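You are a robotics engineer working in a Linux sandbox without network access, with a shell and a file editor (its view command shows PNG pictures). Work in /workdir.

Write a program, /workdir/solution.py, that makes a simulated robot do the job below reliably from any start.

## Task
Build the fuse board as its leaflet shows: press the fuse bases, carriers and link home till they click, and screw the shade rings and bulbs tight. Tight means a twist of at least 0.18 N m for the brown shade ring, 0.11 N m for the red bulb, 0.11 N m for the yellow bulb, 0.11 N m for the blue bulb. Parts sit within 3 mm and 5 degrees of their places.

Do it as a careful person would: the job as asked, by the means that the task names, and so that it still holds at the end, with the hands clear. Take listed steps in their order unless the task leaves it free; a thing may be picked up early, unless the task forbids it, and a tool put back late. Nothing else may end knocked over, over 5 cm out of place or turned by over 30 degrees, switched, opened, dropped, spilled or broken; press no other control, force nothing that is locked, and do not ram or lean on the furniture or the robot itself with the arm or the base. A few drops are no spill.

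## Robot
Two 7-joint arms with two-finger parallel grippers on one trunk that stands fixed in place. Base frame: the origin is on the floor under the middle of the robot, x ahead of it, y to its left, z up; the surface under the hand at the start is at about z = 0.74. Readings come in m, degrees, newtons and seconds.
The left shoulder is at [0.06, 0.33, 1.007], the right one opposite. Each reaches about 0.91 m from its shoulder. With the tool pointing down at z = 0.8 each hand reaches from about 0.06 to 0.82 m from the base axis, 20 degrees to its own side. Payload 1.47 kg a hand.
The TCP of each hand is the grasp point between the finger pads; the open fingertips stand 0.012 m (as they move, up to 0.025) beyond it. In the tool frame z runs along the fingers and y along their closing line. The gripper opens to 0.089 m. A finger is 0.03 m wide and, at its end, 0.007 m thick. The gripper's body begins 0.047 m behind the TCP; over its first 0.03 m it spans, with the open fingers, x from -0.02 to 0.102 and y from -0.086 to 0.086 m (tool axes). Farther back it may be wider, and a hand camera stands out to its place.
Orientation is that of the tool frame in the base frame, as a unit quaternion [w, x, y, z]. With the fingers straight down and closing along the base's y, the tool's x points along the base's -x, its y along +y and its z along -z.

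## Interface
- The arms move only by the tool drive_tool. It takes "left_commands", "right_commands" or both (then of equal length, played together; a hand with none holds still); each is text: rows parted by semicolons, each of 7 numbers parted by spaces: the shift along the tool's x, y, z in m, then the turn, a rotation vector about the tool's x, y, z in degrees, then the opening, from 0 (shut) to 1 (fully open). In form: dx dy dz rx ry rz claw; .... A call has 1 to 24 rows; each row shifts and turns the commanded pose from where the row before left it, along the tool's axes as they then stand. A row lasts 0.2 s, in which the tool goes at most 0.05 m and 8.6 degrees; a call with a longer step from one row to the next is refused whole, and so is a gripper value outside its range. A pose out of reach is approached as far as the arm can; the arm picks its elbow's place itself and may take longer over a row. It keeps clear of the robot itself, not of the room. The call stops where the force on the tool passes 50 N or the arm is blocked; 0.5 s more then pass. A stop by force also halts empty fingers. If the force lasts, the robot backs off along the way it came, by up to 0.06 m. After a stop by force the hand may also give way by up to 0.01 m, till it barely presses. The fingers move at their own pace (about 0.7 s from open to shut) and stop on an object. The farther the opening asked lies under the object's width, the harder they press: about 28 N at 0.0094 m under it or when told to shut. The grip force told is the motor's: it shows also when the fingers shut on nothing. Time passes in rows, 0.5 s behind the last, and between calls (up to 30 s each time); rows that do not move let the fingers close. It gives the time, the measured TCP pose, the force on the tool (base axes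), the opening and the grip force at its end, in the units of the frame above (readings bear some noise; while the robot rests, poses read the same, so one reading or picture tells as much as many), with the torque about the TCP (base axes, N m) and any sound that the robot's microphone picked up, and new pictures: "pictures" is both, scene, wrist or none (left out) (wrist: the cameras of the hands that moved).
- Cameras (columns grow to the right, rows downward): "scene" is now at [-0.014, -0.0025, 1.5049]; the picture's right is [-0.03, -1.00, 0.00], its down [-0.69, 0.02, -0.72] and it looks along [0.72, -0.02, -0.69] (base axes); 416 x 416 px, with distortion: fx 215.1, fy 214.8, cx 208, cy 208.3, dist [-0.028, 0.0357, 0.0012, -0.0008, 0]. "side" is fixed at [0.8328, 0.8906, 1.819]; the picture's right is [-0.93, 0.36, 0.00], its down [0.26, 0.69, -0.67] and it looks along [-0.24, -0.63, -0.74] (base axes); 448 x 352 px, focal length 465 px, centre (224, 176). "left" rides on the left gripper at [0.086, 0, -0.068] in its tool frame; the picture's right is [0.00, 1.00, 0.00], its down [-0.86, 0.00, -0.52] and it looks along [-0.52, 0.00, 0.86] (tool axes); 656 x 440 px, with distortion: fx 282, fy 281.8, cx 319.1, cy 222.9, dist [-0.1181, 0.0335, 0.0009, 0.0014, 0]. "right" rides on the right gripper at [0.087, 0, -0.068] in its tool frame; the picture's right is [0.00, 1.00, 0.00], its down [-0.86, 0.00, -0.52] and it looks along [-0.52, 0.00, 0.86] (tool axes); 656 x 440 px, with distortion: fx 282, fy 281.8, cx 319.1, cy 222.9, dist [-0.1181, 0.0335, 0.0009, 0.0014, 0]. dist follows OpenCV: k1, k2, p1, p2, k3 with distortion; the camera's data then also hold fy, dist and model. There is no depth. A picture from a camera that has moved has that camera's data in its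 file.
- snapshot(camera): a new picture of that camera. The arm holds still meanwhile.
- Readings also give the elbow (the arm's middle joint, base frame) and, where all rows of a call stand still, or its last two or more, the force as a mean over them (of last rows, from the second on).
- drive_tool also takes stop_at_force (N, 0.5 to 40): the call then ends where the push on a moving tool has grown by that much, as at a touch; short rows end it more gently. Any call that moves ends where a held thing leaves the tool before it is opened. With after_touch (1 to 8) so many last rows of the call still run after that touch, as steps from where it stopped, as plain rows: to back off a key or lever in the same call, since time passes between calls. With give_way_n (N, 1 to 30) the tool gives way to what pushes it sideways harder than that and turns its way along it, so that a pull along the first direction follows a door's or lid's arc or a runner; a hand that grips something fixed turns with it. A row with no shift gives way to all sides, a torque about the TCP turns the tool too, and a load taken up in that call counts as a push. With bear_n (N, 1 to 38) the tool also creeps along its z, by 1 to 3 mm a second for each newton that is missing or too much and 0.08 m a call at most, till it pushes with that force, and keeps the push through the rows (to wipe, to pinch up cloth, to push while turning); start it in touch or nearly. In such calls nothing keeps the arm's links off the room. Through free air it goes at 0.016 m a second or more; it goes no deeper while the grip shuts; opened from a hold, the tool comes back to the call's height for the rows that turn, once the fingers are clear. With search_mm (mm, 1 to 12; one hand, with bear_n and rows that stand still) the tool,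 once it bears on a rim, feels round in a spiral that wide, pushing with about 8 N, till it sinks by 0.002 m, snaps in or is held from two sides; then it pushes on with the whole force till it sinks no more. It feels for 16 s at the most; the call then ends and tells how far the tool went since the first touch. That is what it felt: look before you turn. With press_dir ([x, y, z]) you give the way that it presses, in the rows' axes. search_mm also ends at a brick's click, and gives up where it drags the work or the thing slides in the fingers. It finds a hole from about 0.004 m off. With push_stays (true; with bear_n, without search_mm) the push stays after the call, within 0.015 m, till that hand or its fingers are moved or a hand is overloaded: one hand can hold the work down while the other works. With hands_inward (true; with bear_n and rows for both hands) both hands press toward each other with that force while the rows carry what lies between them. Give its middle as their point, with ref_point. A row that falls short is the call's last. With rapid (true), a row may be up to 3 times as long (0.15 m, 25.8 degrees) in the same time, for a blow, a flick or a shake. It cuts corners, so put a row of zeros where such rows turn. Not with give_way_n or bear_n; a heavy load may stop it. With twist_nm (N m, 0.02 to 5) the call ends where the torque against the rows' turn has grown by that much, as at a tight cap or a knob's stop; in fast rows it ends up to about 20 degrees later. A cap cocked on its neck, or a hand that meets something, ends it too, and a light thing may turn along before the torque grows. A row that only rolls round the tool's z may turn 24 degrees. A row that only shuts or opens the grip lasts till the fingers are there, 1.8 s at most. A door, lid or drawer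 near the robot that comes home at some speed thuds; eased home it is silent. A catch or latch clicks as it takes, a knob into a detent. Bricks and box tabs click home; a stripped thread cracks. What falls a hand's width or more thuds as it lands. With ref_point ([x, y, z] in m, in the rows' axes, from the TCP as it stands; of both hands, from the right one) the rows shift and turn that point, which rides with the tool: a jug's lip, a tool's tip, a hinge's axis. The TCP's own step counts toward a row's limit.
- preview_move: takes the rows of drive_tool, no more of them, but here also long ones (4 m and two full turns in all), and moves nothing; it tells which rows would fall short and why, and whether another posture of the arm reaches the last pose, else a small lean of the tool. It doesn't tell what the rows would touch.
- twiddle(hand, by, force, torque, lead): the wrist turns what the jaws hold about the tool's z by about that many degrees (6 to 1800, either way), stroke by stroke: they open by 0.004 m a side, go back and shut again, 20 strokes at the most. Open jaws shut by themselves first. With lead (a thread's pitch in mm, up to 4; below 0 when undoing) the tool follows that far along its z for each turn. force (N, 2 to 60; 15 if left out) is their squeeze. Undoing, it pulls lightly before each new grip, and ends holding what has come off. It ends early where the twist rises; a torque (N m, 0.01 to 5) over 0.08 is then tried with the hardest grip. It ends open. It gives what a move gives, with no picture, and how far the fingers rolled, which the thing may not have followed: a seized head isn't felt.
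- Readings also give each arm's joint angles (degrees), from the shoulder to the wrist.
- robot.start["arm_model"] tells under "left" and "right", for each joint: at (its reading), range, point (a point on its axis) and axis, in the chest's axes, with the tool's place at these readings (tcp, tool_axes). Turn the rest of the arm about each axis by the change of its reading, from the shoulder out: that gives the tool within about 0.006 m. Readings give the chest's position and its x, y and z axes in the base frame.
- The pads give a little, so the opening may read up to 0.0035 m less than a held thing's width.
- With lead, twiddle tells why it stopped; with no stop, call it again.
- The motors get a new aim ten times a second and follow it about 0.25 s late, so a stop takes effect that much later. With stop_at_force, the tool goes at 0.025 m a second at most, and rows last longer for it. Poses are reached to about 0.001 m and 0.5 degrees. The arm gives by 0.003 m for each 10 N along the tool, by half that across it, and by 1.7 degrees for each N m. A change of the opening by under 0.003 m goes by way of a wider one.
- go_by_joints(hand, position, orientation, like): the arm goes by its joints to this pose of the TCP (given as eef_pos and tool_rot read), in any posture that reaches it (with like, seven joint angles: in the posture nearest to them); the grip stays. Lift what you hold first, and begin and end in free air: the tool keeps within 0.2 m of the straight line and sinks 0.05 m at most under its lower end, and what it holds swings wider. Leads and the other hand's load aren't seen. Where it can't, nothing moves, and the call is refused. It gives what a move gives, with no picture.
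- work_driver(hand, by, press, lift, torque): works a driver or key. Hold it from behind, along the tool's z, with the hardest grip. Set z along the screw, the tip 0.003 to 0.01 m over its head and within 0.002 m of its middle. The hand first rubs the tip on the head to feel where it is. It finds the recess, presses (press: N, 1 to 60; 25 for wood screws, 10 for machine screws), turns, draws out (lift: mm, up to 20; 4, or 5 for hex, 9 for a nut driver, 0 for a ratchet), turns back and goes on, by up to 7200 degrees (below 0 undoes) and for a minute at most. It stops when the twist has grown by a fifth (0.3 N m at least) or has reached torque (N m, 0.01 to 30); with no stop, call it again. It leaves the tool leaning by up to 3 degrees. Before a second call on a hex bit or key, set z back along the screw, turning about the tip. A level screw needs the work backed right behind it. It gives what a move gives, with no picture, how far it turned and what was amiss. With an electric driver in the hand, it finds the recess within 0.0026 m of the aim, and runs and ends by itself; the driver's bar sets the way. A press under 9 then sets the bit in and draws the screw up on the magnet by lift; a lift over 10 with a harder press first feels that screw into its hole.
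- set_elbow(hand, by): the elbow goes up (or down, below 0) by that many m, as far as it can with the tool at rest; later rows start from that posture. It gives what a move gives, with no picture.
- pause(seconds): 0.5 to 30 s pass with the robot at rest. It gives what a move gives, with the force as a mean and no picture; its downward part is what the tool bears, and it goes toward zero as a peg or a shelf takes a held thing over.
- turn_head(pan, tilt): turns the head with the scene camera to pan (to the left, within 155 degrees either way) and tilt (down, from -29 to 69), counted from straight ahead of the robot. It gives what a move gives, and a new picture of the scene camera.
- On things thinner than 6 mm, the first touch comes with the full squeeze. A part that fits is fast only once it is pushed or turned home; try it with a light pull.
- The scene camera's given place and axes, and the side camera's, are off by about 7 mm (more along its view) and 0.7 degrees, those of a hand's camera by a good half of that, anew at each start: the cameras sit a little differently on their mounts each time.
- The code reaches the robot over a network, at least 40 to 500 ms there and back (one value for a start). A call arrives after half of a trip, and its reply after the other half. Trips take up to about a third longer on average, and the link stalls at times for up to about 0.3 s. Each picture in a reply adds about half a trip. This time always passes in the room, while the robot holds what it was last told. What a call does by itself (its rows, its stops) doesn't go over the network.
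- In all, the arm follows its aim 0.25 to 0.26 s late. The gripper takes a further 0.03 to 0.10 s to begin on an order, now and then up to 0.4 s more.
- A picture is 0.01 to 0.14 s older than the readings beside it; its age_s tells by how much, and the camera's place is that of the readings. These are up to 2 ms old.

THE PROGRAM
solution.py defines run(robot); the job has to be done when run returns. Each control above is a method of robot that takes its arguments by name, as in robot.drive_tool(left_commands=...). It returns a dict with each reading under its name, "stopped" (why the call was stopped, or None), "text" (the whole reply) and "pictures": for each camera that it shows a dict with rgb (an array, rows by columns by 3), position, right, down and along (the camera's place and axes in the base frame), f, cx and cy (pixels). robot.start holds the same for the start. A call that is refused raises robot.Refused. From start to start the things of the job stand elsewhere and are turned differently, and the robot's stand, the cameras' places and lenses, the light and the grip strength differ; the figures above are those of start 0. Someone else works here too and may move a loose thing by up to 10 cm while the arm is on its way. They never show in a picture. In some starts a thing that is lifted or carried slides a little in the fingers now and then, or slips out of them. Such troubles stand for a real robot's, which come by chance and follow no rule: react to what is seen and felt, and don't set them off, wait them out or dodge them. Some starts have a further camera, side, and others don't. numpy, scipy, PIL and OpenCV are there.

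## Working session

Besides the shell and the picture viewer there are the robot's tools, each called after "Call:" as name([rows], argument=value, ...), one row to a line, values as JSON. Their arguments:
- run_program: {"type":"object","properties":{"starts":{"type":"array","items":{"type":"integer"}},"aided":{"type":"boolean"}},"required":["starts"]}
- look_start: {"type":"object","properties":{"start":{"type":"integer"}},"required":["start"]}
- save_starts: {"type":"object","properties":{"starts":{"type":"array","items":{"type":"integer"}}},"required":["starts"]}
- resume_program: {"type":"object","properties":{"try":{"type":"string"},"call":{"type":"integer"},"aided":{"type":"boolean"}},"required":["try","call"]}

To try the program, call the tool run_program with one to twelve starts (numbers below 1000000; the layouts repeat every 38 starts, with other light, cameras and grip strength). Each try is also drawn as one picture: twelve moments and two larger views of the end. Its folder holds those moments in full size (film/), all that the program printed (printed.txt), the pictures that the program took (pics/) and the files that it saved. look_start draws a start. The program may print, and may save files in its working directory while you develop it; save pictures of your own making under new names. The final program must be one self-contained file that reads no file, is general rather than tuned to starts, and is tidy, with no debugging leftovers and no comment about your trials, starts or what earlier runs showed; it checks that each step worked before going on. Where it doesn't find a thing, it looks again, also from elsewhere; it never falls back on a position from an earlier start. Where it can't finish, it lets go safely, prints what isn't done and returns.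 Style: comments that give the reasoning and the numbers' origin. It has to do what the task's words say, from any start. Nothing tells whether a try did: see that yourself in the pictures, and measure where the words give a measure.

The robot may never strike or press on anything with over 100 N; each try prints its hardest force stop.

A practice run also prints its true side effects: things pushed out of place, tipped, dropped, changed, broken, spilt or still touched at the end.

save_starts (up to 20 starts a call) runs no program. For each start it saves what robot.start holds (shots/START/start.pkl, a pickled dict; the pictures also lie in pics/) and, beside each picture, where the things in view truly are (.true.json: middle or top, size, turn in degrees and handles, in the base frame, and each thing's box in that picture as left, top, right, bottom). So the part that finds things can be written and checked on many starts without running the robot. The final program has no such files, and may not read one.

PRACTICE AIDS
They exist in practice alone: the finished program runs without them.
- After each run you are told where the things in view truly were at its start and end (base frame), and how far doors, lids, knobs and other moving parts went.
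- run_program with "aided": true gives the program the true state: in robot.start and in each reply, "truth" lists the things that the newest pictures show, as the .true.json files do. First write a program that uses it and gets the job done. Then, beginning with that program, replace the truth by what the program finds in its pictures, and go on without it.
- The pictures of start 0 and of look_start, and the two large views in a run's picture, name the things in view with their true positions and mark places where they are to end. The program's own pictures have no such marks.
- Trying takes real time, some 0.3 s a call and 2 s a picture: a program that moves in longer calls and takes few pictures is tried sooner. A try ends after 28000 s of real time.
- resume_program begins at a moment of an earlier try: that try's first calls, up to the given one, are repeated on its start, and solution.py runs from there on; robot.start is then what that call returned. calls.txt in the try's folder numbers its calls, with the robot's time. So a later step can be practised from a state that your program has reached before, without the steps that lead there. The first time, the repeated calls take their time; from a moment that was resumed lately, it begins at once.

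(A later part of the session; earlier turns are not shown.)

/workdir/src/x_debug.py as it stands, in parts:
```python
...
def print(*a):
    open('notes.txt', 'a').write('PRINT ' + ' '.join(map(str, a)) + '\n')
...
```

Call:
run_program(starts=[200022,300010,152010,228035,266023,342020,190033,304030,76004], aided=false)

```text
start 200022: the program ran to its end; ended at 1642 s after 823 calls; force stops 0; side effects: none; picture: runs/045_start200022/film.png
truly, at the start (base frame, m): cream lamp dome middle [0.702, -0.432, 0.752], turned -142.0 degrees; cream lamp dome middle [0.543, -0.236, 0.764], turned -7.0 degrees; cream lamp dome middle [0.456, -0.348, 0.764], turned 127.0 degrees; large fuse base middle [0.406, 0.238, 0.755], turned 176.0 degrees; large fuse carrier middle [0.731, 0.171, 0.771], turned 178.0 degrees; brown shade ring middle [0.375, -0.013, 0.746], turned 156.0 degrees; red bulb middle [0.747, -0.039, 0.789], turned -92.0 degrees; medium fuse base middle [0.529, 0.227, 0.765], turned 81.0 degrees; medium fuse carrier middle [0.416, 0.37, 0.759], turned 77.0 degrees; brown shade ring middle [0.577, -0.317, 0.758], turned 151.0 degrees; yellow bulb middle [0.713, -0.356, 0.792], turned 90.0 degrees; small fuse base middle [0.511, 0.316, 0.763], turned -177.0 degrees; small fuse carrier middle [0.727, 0.293, 0.773], turned -92.0 degrees; brown shade ring middle [0.486, -0.449, 0.746], turned 111.0 degrees; blue bulb middle [0.645, -0.462, 0.759], turned -32.0 degrees; black neutral link middle [0.66, 0.195, 0.763], turned 135.0 degrees
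truly, at the end (base frame, m): cream lamp dome middle [0.638, -0.064, 0.794], turned -35.0 degrees; cream lamp dome middle [0.637, 0.11, 0.794], turned -51.0 degrees; cream lamp dome middle [0.637, 0.023, 0.794], turned 53.0 degrees; large fuse base middle [0.538, 0.11, 0.797], turned 90.0 degrees; large fuse carrier middle [0.538, 0.11, 0.819], turned -90.0 degrees; brown shade ring middle [0.638, 0.11, 0.812], turned 22.0 degrees; red bulb middle [0.638, 0.11, 0.839], turned 123.0 degrees; medium fuse base middle [0.538, 0.023, 0.795], turned 90.0 degrees; medium fuse carrier middle [0.538, 0.023, 0.815], turned 90.0 degrees; brown shade ring middle [0.638, 0.023, 0.812], turned 136.0 degrees; yellow bulb middle [0.638, 0.023, 0.839], turned 122.0 degrees; small fuse base middle [0.538, -0.064, 0.793], turned -90.0 degrees; small fuse carrier middle [0.537, -0.064, 0.812], turned 90.0 degrees; brown shade ring middle [0.638, -0.064, 0.812], turned -46.0 degrees; blue bulb middle [0.638, -0.064, 0.839], turned 90.0 degrees; black neutral link middle [0.538, -0.123, 0.806], turned 90.0 degrees
large fuse base: clicked
medium fuse base: clicked
Trying again: the fingers did not get hold of the small fuse base
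small fuse base: clicked
neutral link: clicked
large fuse carrier: clicked
medium fuse carrier: clicked
Trying again: the small fuse carrier did not go in
small fuse carrier: clicked
lamp dome: seated
lamp dome: seated
lamp dome: seated
shade ring: tight at 0.61 N m
shade ring: tight at 0.44 N m
shade ring: tight at 0.63 N m
red bulb: tight at 0.69 N m
yellow bulb: tight at 0.42 N m
blue bulb: tight at 0.57 N m
The fuse board is built; 7 catches hold.

start 300010: the program ran to its end; ended at 1557 s after 791 calls; force stops 0; side effects: none; picture: runs/045_start300010/film.png
truly, at the start (base frame, m): cream lamp dome middle [0.548, -0.21, 0.764], turned 90.0 degrees; cream lamp dome middle [0.62, -0.446, 0.752], turned 136.0 degrees; cream lamp dome middle [0.466, -0.328, 0.758], turned -65.0 degrees; large fuse base middle [0.542, 0.322, 0.767], turned -87.0 degrees; large fuse carrier middle [0.657, 0.268, 0.768], turned 157.0 degrees; brown shade ring middle [0.407, -0.103, 0.746], turned -6.0 degrees; red bulb middle [0.792, -0.141, 0.789], turned 171.0 degrees; medium fuse base middle [0.464, 0.079, 0.76], turned -111.0 degrees; medium fuse carrier middle [0.681, 0.39, 0.766], turned 91.0 degrees; brown shade ring middle [0.719, -0.447, 0.746], turned -38.0 degrees; yellow bulb middle [0.573, -0.295, 0.789], turned 54.0 degrees; small fuse base middle [0.546, 0.38, 0.763], turned 87.0 degrees; small fuse carrier middle [0.777, 0.377, 0.764], turned -100.0 degrees; brown shade ring middle [0.617, -0.226, 0.758], turned -89.0 degrees; blue bulb middle [0.798, -0.241, 0.789], turned 164.0 degrees; black neutral link middle [0.593, 0.261, 0.763], turned 65.0 degrees
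truly, at the end (base frame, m): cream lamp dome middle [0.687, 0.11, 0.794], turned 127.0 degrees; cream lamp dome middle [0.688, -0.065, 0.794], turned -165.0 degrees; cream lamp dome middle [0.687, 0.023, 0.794], turned 89.0 degrees; large fuse base middle [0.588, 0.11, 0.797], turned -90.0 degrees; large fuse carrier middle [0.588, 0.11, 0.819], turned -90.0 degrees; brown shade ring middle [0.687, 0.023, 0.812], turned -50.0 degrees; red bulb middle [0.688, 0.11, 0.839], turned 29.0 degrees; medium fuse base middle [0.587, 0.023, 0.795], turned -90.0 degrees; medium fuse carrier middle [0.588, 0.023, 0.815], turned 90.0 degrees; brown shade ring middle [0.687, -0.064, 0.812], turned 98.0 degrees; yellow bulb middle [0.687, 0.023, 0.839], turned 115.0 degrees; small fuse base middle [0.587, -0.064, 0.793], turned 90.0 degrees; small fuse carrier middle [0.587, -0.064, 0.812], turned -90.0 degrees; brown shade ring middle [0.688, 0.11, 0.812], turned -126.0 degrees; blue bulb middle [0.687, -0.064, 0.839], turned 43.0 degrees; black neutral link middle [0.587, -0.123, 0.806], turned -90.0 degrees
large fuse base: clicked
medium fuse base: clicked
small fuse base: clicked
neutral link: clicked
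large fuse carrier: clicked
medium fuse carrier: clicked
small fuse carrier: clicked
lamp dome: seated
lamp dome: seated
lamp dome: seated
shade ring: tight at 0.45 N m
shade ring: tight at 0.66 N m
shade ring: tight at 0.54 N m
red bulb: tight at 0.59 N m
yellow bulb: tight at 0.45 N m
blue bulb: tight at 0.76 N m
The fuse board is built; 7 catches hold.

start 152010: the program ran to its end; ended at 1453 s after 792 calls; force stops 0; side effects: none; picture: runs/045_start152010/film.png
truly, at the start (base frame, m): cream lamp dome middle [0.427, -0.352, 0.758], turned -137.0 degrees; cream lamp dome middle [0.42, -0.018, 0.759], turned -172.0 degrees; cream lamp dome middle [0.409, -0.127, 0.752], turned -87.0 degrees; large fuse base middle [0.713, 0.278, 0.767], turned 74.0 degrees; large fuse carrier middle [0.728, 0.144, 0.771], turned 175.0 degrees; brown shade ring middle [0.311, -0.212, 0.746], turned -43.0 degrees; red bulb middle [0.576, -0.395, 0.777], turned -92.0 degrees; medium fuse base middle [0.409, 0.343, 0.758], turned -28.0 degrees; medium fuse carrier middle [0.638, 0.405, 0.773], turned -90.0 degrees; brown shade ring middle [0.538, -0.291, 0.758], turned 3.0 degrees; yellow bulb middle [0.728, -0.042, 0.789], turned -58.0 degrees; small fuse base middle [0.412, 0.148, 0.757], turned -117.0 degrees; small fuse carrier middle [0.573, 0.402, 0.764], turned 46.0 degrees; brown shade ring middle [0.712, -0.406, 0.746], turned 44.0 degrees; blue bulb middle [0.486, -0.208, 0.789], turned -87.0 degrees; black neutral link middle [0.735, 0.395, 0.763], turned -142.0 degrees
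truly, at the end (base frame, m): cream lamp dome middle [0.637, -0.014, 0.794], turned -56.0 degrees; cream lamp dome middle [0.638, 0.16, 0.794], turned -65.0 degrees; cream lamp dome middle [0.638, 0.074, 0.794], turned 72.0 degrees; large fuse base middle [0.538, 0.16, 0.797], turned 90.0 degrees; large fuse carrier middle [0.539, 0.16, 0.819], turned -90.0 degrees; brown shade ring middle [0.638, 0.073, 0.812], turned 178.0 degrees; red bulb middle [0.638, 0.16, 0.839], turned -96.0 degrees; medium fuse base middle [0.538, 0.073, 0.795], turned 90.0 degrees; medium fuse carrier middle [0.539, 0.073, 0.815], turned -90.0 degrees; brown shade ring middle [0.638, 0.16, 0.812], turned 11.0 degrees; yellow bulb middle [0.638, 0.073, 0.839], turned -119.0 degrees; small fuse base middle [0.538, -0.014, 0.793], turned 90.0 degrees; small fuse carrier middle [0.539, -0.014, 0.811], turned 90.0 degrees; brown shade ring middle [0.638, -0.014, 0.812], turned -124.0 degrees; blue bulb middle [0.638, -0.014, 0.839], turned -13.0 degrees; black neutral link middle [0.538, -0.073, 0.806], turned 89.0 degrees
large fuse base: clicked
medium fuse base: clicked
small fuse base: clicked
neutral link: clicked
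large fuse carrier: clicked
medium fuse carrier: clicked
small fuse carrier: clicked
lamp dome: seated
lamp dome: seated
lamp dome: seated
shade ring: tight at 0.56 N m
shade ring: tight at 0.49 N m
shade ring: tight at 0.47 N m
red bulb: tight at 0.49 N m
yellow bulb: tight at 0.37 N m
blue bulb: tight at 0.55 N m
The fuse board is built; 7 catches hold.

start 228035: the program ran to its end; ended at 1630 s after 792 calls; force stops 0; side effects: none; picture: runs/045_start228035/film.png
truly, at the start (base frame, m): cream lamp dome middle [0.608, -0.551, 0.752], turned 57.0 degrees; cream lamp dome middle [0.514, -0.448, 0.758], turned -101.0 degrees; cream lamp dome middle [0.607, -0.42, 0.764], turned -169.0 degrees; large fuse base middle [0.61, 0.237, 0.767], turned 147.0 degrees; large fuse carrier middle [0.506, 0.028, 0.759], turned 113.0 degrees; brown shade ring middle [0.692, -0.299, 0.758], turned -79.0 degrees; red bulb middle [0.571, -0.307, 0.789], turned -66.0 degrees; medium fuse base middle [0.613, 0.12, 0.765], turned -90.0 degrees; medium fuse carrier middle [0.699, 0.264, 0.771], turned -168.0 degrees; brown shade ring middle [0.738, -0.383, 0.758], turned 90.0 degrees; yellow bulb middle [0.741, -0.549, 0.777], turned 160.0 degrees; small fuse base middle [0.509, 0.109, 0.751], turned 16.0 degrees; small fuse carrier middle [0.719, 0.183, 0.766], turned -179.0 degrees; brown shade ring middle [0.72, -0.457, 0.758], turned 90.0 degrees; blue bulb middle [0.501, -0.378, 0.777], turned 91.0 degrees; black neutral link middle [0.784, 0.218, 0.763], turned -157.0 degrees
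truly, at the end (base frame, m): cream lamp dome middle [0.74, -0.164, 0.794], turned 156.0 degrees; cream lamp dome middle [0.74, -0.077, 0.794], turned 41.0 degrees; cream lamp dome middle [0.741, 0.01, 0.794], turned -139.0 degrees; large fuse base middle [0.64, 0.01, 0.797], turned 90.0 degrees; large fuse carrier middle [0.64, 0.01, 0.819], turned 90.0 degrees; brown shade ring middle [0.74, 0.01, 0.812], turned -126.0 degrees; red bulb middle [0.74, 0.01, 0.839], turned 157.0 degrees; medium fuse base middle [0.64, -0.077, 0.795], turned -90.0 degrees; medium fuse carrier middle [0.64, -0.077, 0.815], turned -90.0 degrees; brown shade ring middle [0.74, -0.077, 0.812], turned 119.0 degrees; yellow bulb middle [0.74, -0.077, 0.839], turned 142.0 degrees; small fuse base middle [0.639, -0.164, 0.793], turned -90.0 degrees; small fuse carrier middle [0.639, -0.164, 0.811], turned 90.0 degrees; brown shade ring middle [0.739, -0.164, 0.812], turned 94.0 degrees; blue bulb middle [0.739, -0.164, 0.839], turned -47.0 degrees; black neutral link middle [0.639, -0.223, 0.806], turned -91.0 degrees
large fuse base: clicked
medium fuse base: clicked
small fuse base: clicked
neutral link: clicked
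large fuse carrier: clicked
medium fuse carrier: clicked
Trying again: the small fuse carrier did not go in
small fuse carrier: clicked
lamp dome: seated
lamp dome: seated
lamp dome: seated
shade ring: tight at 0.53 N m
shade ring: tight at 0.55 N m
shade ring: tight at 0.44 N m
red bulb: tight at 0.77 N m
yellow bulb: tight at 0.45 N m
blue bulb: tight at 0.47 N m
The fuse board is built; 7 catches hold.

start 266023: the program ran to its end; ended at 1566 s after 784 calls; force stops 0; side effects: none; picture: runs/045_start266023/film.png
truly, at the start (base frame, m): cream lamp dome middle [0.403, -0.273, 0.752], turned -80.0 degrees; cream lamp dome middle [0.519, -0.256, 0.764], turned -31.0 degrees; cream lamp dome middle [0.469, -0.362, 0.764], turned -163.0 degrees; large fuse base middle [0.561, 0.321, 0.767], turned 120.0 degrees; large fuse carrier middle [0.638, 0.22, 0.773], turned -90.0 degrees; brown shade ring middle [0.429, -0.047, 0.754], turned 21.0 degrees; red bulb middle [0.661, -0.21, 0.789], turned -34.0 degrees; medium fuse base middle [0.401, 0.027, 0.753], turned 91.0 degrees; medium fuse carrier middle [0.729, 0.166, 0.766], turned 91.0 degrees; brown shade ring middle [0.341, -0.15, 0.746], turned 154.0 degrees; yellow bulb middle [0.622, -0.373, 0.789], turned 73.0 degrees; small fuse base middle [0.415, 0.327, 0.757], turned 65.0 degrees; small fuse carrier middle [0.7, 0.244, 0.764], turned 86.0 degrees; brown shade ring middle [0.64, -0.284, 0.758], turned 11.0 degrees; blue bulb middle [0.575, -0.455, 0.777], turned -138.0 degrees; black neutral link middle [0.407, 0.186, 0.751], turned 6.0 degrees
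truly, at the end (base frame, m): cream lamp dome middle [0.637, 0.022, 0.794], turned -97.0 degrees; cream lamp dome middle [0.636, 0.11, 0.794], turned 77.0 degrees; cream lamp dome middle [0.636, -0.065, 0.794], turned 166.0 degrees; large fuse base middle [0.537, 0.11, 0.797], turned 90.0 degrees; large fuse carrier middle [0.537, 0.11, 0.819], turned -90.0 degrees; brown shade ring middle [0.637, 0.11, 0.812], turned 65.0 degrees; red bulb middle [0.637, 0.11, 0.839], turned 129.0 degrees; medium fuse base middle [0.537, 0.023, 0.795], turned 90.0 degrees; medium fuse carrier middle [0.537, 0.023, 0.815], turned -90.0 degrees; brown shade ring middle [0.637, 0.023, 0.812], turned 5.0 degrees; yellow bulb middle [0.637, 0.023, 0.839], turned -63.0 degrees; small fuse base middle [0.537, -0.064, 0.793], turned 90.0 degrees; small fuse carrier middle [0.536, -0.064, 0.811], turned -90.0 degrees; brown shade ring middle [0.637, -0.064, 0.812], turned 167.0 degrees; blue bulb middle [0.637, -0.064, 0.839], turned -150.0 degrees; black neutral link middle [0.537, -0.123, 0.806], turned 90.0 degrees
large fuse base: clicked
medium fuse base: clicked
small fuse base: clicked
neutral link: clicked
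large fuse carrier: clicked
medium fuse carrier: clicked
small fuse carrier: clicked
lamp dome: seated
lamp dome: seated
lamp dome: seated
shade ring: tight at 0.44 N m
shade ring: tight at 0.44 N m
shade ring: tight at 0.58 N m
red bulb: tight at 0.56 N m
yellow bulb: tight at 0.45 N m
blue bulb: tight at 0.67 N m
The fuse board is built; 7 catches hold.

start 342020: the program ran to its end; ended at 1457 s after 773 calls; force stops 0; side effects: none; picture: runs/045_start342020/film.png
truly, at the start (base frame, m): cream lamp dome middle [0.42, -0.334, 0.759], turned 171.0 degrees; cream lamp dome middle [0.519, -0.269, 0.764], turned 0.0 degrees; cream lamp dome middle [0.442, -0.431, 0.752], turned 32.0 degrees; large fuse base middle [0.399, 0.127, 0.761], turned 124.0 degrees; large fuse carrier middle [0.7, 0.213, 0.771], turned -92.0 degrees; brown shade ring middle [0.537, -0.456, 0.746], turned 157.0 degrees; red bulb middle [0.773, -0.439, 0.759], turned -13.0 degrees; medium fuse base middle [0.546, 0.213, 0.765], turned 164.0 degrees; medium fuse carrier middle [0.638, 0.355, 0.773], turned -90.0 degrees; brown shade ring middle [0.599, -0.198, 0.758], turned 165.0 degrees; yellow bulb middle [0.576, -0.364, 0.789], turned -128.0 degrees; small fuse base middle [0.736, 0.332, 0.763], turned -4.0 degrees; small fuse carrier middle [0.393, 0.327, 0.752], turned -124.0 degrees; brown shade ring middle [0.445, -0.189, 0.758], turned 4.0 degrees; blue bulb middle [0.654, -0.275, 0.789], turned -59.0 degrees; black neutral link middle [0.608, 0.29, 0.764], turned -28.0 degrees
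truly, at the end (base frame, m): cream lamp dome middle [0.637, 0.023, 0.794], turned -34.0 degrees; cream lamp dome middle [0.638, 0.111, 0.794], turned 55.0 degrees; cream lamp dome middle [0.637, -0.064, 0.794], turned -116.0 degrees; large fuse base middle [0.537, 0.11, 0.797], turned 90.0 degrees; large fuse carrier middle [0.538, 0.11, 0.819], turned -90.0 degrees; brown shade ring middle [0.638, -0.064, 0.812], turned -49.0 degrees; red bulb middle [0.637, 0.11, 0.839], turned 121.0 degrees; medium fuse base middle [0.538, 0.023, 0.795], turned 90.0 degrees; medium fuse carrier middle [0.538, 0.023, 0.815], turned -90.0 degrees; brown shade ring middle [0.637, 0.11, 0.812], turned 137.0 degrees; yellow bulb middle [0.638, 0.023, 0.839], turned 36.0 degrees; small fuse base middle [0.538, -0.064, 0.793], turned -90.0 degrees; small fuse carrier middle [0.538, -0.064, 0.811], turned 90.0 degrees; brown shade ring middle [0.638, 0.023, 0.812], turned -143.0 degrees; blue bulb middle [0.638, -0.064, 0.839], turned 17.0 degrees; black neutral link middle [0.538, -0.123, 0.806], turned -89.0 degrees
large fuse base: clicked
medium fuse base: clicked
small fuse base: clicked
neutral link: clicked
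large fuse carrier: clicked
medium fuse carrier: clicked
small fuse carrier: clicked
lamp dome: seated
lamp dome: seated
lamp dome: seated
shade ring: tight at 0.56 N m
shade ring: tight at 0.45 N m
shade ring: tight at 0.48 N m
yellow bulb: tight at 0.41 N m
blue bulb: tight at 0.43 N m
red bulb: tight at 0.41 N m
The fuse board is built; 7 catches hold.

start 190033: the program ran to its end; ended at 1451 s after 800 calls; force stops 0; side effects: none; picture: runs/045_start190033/film.png
truly, at the start (base frame, m): cream lamp dome middle [0.576, -0.119, 0.764], turned 150.0 degrees; cream lamp dome middle [0.61, -0.265, 0.764], turned -33.0 degrees; cream lamp dome middle [0.504, -0.244, 0.764], turned 36.0 degrees; large fuse base middle [0.762, 0.303, 0.767], turned -82.0 degrees; large fuse carrier middle [0.454, 0.214, 0.759], turned -82.0 degrees; brown shade ring middle [0.703, -0.357, 0.746], turned 2.0 degrees; red bulb middle [0.695, -0.254, 0.789], turned -35.0 degrees; medium fuse base middle [0.461, 0.289, 0.759], turned -51.0 degrees; medium fuse carrier middle [0.553, 0.353, 0.771], turned -130.0 degrees; brown shade ring middle [0.688, -0.183, 0.758], turned 90.0 degrees; yellow bulb middle [0.665, -0.107, 0.789], turned -135.0 degrees; small fuse base middle [0.563, 0.455, 0.763], turned -90.0 degrees; small fuse carrier middle [0.478, 0.472, 0.759], turned -172.0 degrees; brown shade ring middle [0.45, -0.077, 0.746], turned 81.0 degrees; blue bulb middle [0.455, 0.015, 0.759], turned 83.0 degrees; black neutral link middle [0.788, 0.217, 0.763], turned -125.0 degrees
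truly, at the end (base frame, m): cream lamp dome middle [0.688, 0.209, 0.794], turned 120.0 degrees; cream lamp dome middle [0.688, 0.122, 0.794], turned -13.0 degrees; cream lamp dome middle [0.688, 0.035, 0.794], turned 71.0 degrees; large fuse base middle [0.589, 0.209, 0.797], turned -90.0 degrees; large fuse carrier middle [0.589, 0.209, 0.819], turned -90.0 degrees; brown shade ring middle [0.688, 0.035, 0.812], turned 111.0 degrees; red bulb middle [0.689, 0.209, 0.839], turned 63.0 degrees; medium fuse base middle [0.588, 0.122, 0.795], turned -90.0 degrees; medium fuse carrier middle [0.589, 0.122, 0.815], turned -90.0 degrees; brown shade ring middle [0.688, 0.122, 0.812], turned -133.0 degrees; yellow bulb middle [0.688, 0.122, 0.839], turned -22.0 degrees; small fuse base middle [0.588, 0.035, 0.793], turned -90.0 degrees; small fuse carrier middle [0.588, 0.035, 0.811], turned 90.0 degrees; brown shade ring middle [0.689, 0.209, 0.812], turned -47.0 degrees; blue bulb middle [0.688, 0.035, 0.839], turned 143.0 degrees; black neutral link middle [0.588, -0.024, 0.806], turned -91.0 degrees
large fuse base: clicked
medium fuse base: clicked
small fuse base: clicked
neutral link: clicked
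large fuse carrier: clicked
medium fuse carrier: clicked
small fuse carrier: clicked
lamp dome: seated
lamp dome: seated
lamp dome: seated
shade ring: tight at 0.45 N m
shade ring: tight at 0.55 N m
shade ring: tight at 0.44 N m
red bulb: tight at 0.43 N m
yellow bulb: tight at 0.47 N m
blue bulb: tight at 0.48 N m
The fuse board is built; 7 catches hold.

start 304030: the program ran to its end; ended at 1456 s after 811 calls; force stops 0; side effects: none; picture: runs/045_start304030/film.png
truly, at the start (base frame, m): cream lamp dome middle [0.522, 0.008, 0.759], turned -38.0 degrees; cream lamp dome middle [0.756, -0.379, 0.752], turned 171.0 degrees; cream lamp dome middle [0.61, -0.406, 0.752], turned 145.0 degrees; large fuse base middle [0.62, 0.301, 0.767], turned 70.0 degrees; large fuse carrier middle [0.738, 0.27, 0.773], turned -90.0 degrees; brown shade ring middle [0.453, -0.119, 0.746], turned 63.0 degrees; red bulb middle [0.587, -0.226, 0.789], turned 172.0 degrees; medium fuse base middle [0.843, 0.266, 0.765], turned 176.0 degrees; medium fuse carrier middle [0.63, 0.4, 0.771], turned 118.0 degrees; brown shade ring middle [0.732, -0.273, 0.758], turned -25.0 degrees; yellow bulb middle [0.835, -0.36, 0.777], turned -105.0 degrees; small fuse base middle [0.509, 0.354, 0.751], turned -43.0 degrees; small fuse carrier middle [0.785, 0.351, 0.764], turned -10.0 degrees; brown shade ring middle [0.734, -0.155, 0.758], turned 136.0 degrees; blue bulb middle [0.651, -0.2, 0.789], turned 103.0 degrees; black neutral link middle [0.776, 0.403, 0.763], turned 63.0 degrees
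truly, at the end (base frame, m): cream lamp dome middle [0.739, 0.158, 0.794], turned -144.0 degrees; cream lamp dome middle [0.74, 0.073, 0.794], turned -125.0 degrees; cream lamp dome middle [0.739, -0.016, 0.794], turned -47.0 degrees; large fuse base middle [0.64, 0.159, 0.797], turned 90.0 degrees; large fuse carrier middle [0.64, 0.159, 0.819], turned -90.0 degrees; brown shade ring middle [0.74, 0.159, 0.812], turned 23.0 degrees; red bulb middle [0.74, 0.159, 0.839], turned 39.0 degrees; medium fuse base middle [0.639, 0.072, 0.795], turned 90.0 degrees; medium fuse carrier middle [0.64, 0.072, 0.815], turned 90.0 degrees; brown shade ring middle [0.739, -0.015, 0.812], turned 96.0 degrees; yellow bulb middle [0.739, 0.072, 0.839], turned -90.0 degrees; small fuse base middle [0.639, -0.015, 0.793], turned -90.0 degrees; small fuse carrier middle [0.64, -0.015, 0.811], turned 90.0 degrees; brown shade ring middle [0.739, 0.072, 0.812], turned -127.0 degrees; blue bulb middle [0.739, -0.015, 0.839], turned -147.0 degrees; black neutral link middle [0.639, -0.074, 0.806], turned 90.0 degrees
large fuse base: clicked
medium fuse base: clicked
small fuse base: clicked
neutral link: clicked
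large fuse carrier: clicked
medium fuse carrier: clicked
small fuse carrier: clicked
Trying again: the lamp dome is not where it was
lamp dome: seated
lamp dome: seated
lamp dome: seated
shade ring: tight at 0.47 N m
shade ring: tight at 0.45 N m
shade ring: tight at 0.55 N m
red bulb: tight at 0.76 N m
Trying again: the yellow bulb has slid too far in the fingers
yellow bulb: tight at 0.54 N m
blue bulb: tight at 0.68 N m
The fuse board is built; 7 catches hold.

start 76004: the program ran to its end; ended at 1446 s after 795 calls; force stops 0; side effects: none; picture: runs/045_start76004/film.png
truly, at the start (base frame, m): cream lamp dome middle [0.592, -0.43, 0.752], turned -164.0 degrees; cream lamp dome middle [0.421, -0.114, 0.759], turned 53.0 degrees; cream lamp dome middle [0.518, -0.317, 0.764], turned -87.0 degrees; large fuse base middle [0.533, 0.226, 0.767], turned 159.0 degrees; large fuse carrier middle [0.638, 0.22, 0.773], turned -90.0 degrees; brown shade ring middle [0.42, -0.385, 0.753], turned -50.0 degrees; red bulb middle [0.491, -0.209, 0.789], turned 52.0 degrees; medium fuse base middle [0.729, 0.07, 0.765], turned -146.0 degrees; medium fuse carrier middle [0.73, 0.222, 0.771], turned 8.0 degrees; brown shade ring middle [0.62, -0.213, 0.758], turned 113.0 degrees; yellow bulb middle [0.724, -0.429, 0.777], turned -154.0 degrees; small fuse base middle [0.411, 0.043, 0.751], turned 66.0 degrees; small fuse carrier middle [0.588, 0.334, 0.764], turned -130.0 degrees; brown shade ring middle [0.62, -0.357, 0.758], turned 90.0 degrees; blue bulb middle [0.729, -0.105, 0.789], turned -111.0 degrees; black neutral link middle [0.414, 0.272, 0.751], turned 55.0 degrees
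truly, at the end (base frame, m): cream lamp dome middle [0.637, -0.065, 0.794], turned -156.0 degrees; cream lamp dome middle [0.638, 0.109, 0.794], turned 24.0 degrees; cream lamp dome middle [0.638, 0.023, 0.794], turned -166.0 degrees; large fuse base middle [0.538, 0.11, 0.797], turned -91.0 degrees; large fuse carrier middle [0.539, 0.11, 0.819], turned -91.0 degrees; brown shade ring middle [0.637, -0.065, 0.812], turned -145.0 degrees; red bulb middle [0.638, 0.109, 0.839], turned -69.0 degrees; medium fuse base middle [0.538, 0.023, 0.795], turned -91.0 degrees; medium fuse carrier middle [0.538, 0.023, 0.815], turned 89.0 degrees; brown shade ring middle [0.638, 0.109, 0.812], turned 175.0 degrees; yellow bulb middle [0.638, 0.022, 0.839], turned -121.0 degrees; small fuse base middle [0.537, -0.064, 0.793], turned 90.0 degrees; small fuse carrier middle [0.538, -0.064, 0.811], turned -90.0 degrees; brown shade ring middle [0.638, 0.022, 0.812], turned -31.0 degrees; blue bulb middle [0.637, -0.065, 0.839], turned 93.0 degrees; black neutral link middle [0.537, -0.123, 0.806], turned -91.0 degrees
large fuse base: clicked
medium fuse base: clicked
small fuse base: clicked
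neutral link: clicked
large fuse carrier: clicked
medium fuse carrier: clicked
small fuse carrier: clicked
lamp dome: seated
lamp dome: seated
lamp dome: seated
shade ring: tight at 0.55 N m
shade ring: tight at 0.58 N m
shade ring: tight at 0.44 N m
red bulb: tight at 0.41 N m
yellow bulb: tight at 0.37 N m
blue bulb: tight at 0.47 N m
The fuse board is built; 7 catches hold.
```

View /workdir/runs/045_start200022/film.png

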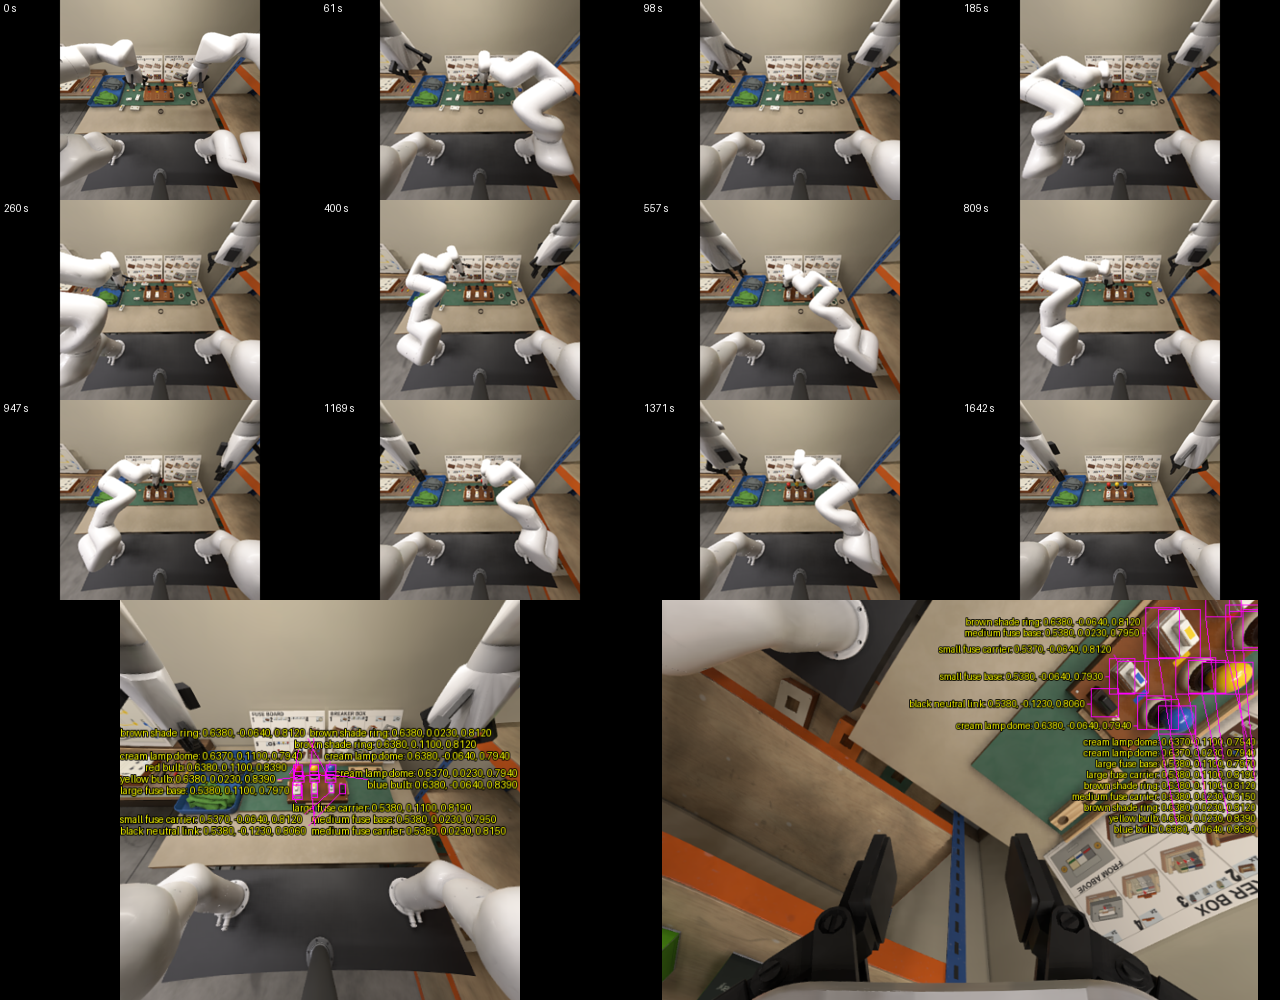

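```bash
cd /workdir && ls runs/045_start200022 runs/045_start200022/film && for d in runs/045_*; do echo $d $(grep -c -i snap $d/calls.txt) $(grep -c -i -w pop $d/calls.txt) $(grep -c -i -E 'thud|crack' $d/calls.txt); done; head -5 runs/045_start200022/calls.txt; df -h /workdir | tail -1
```

```text
runs/045_start200022:
calls.txt
film
film.png
pics
printed.txt
solution.py

runs/045_start200022/film:
00_0s.png
01_61s.png
02_98s.png
03_185s.png
04_260s.png
05_400s.png
06_557s.png
07_809s.png
08_947s.png
09_1169s.png
10_1371s.png
11_1642s.png
runs/045_start152010 76 0 0
runs/045_start190033 77 0 0
runs/045_start200022 83 0 0
runs/045_start228035 80 0 0
runs/045_start266023 78 0 0
runs/045_start300010 80 0 0
runs/045_start304030 85 0 0
runs/045_start342020 77 0 0
runs/045_start76004 77 0 0
1 8.6 s go_by_joints
2 11.8 s go_by_joints
3 13.5 s go_by_joints
4 15.1 s go_by_joints
5 17.6 s go_by_joints
/dev/vda        252G  8.9G   73G  11% /
```

```bash
python3 -c "
import random
random.seed(5)
done={28,0,10,35,23,20,33,30,4}
rest=[l for l in range(38) if l not in done]
random.shuffle(rest)
s=[38*random.randrange(500,26000)+l for l in rest]
for i in range(0,29,10): print(s[i:i+10],[x%38 for x in s[i:i+10]])
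"
```

```text
[217708, 967740, 108582, 191789, 788437, 787828, 572925, 176769, 183669, 21225] [6, 32, 16, 3, 13, 12, 37, 31, 15, 21]
[25648, 279802, 982280, 287302, 225518, 226295, 379209, 409528, 266655, 690439] [36, 8, 18, 22, 26, 5, 7, 2, 9, 17]
[863019, 798133, 274005, 245210, 878967, 264152, 496195, 391031, 45852] [1, 19, 25, 34, 27, 14, 29, 11, 24]
```

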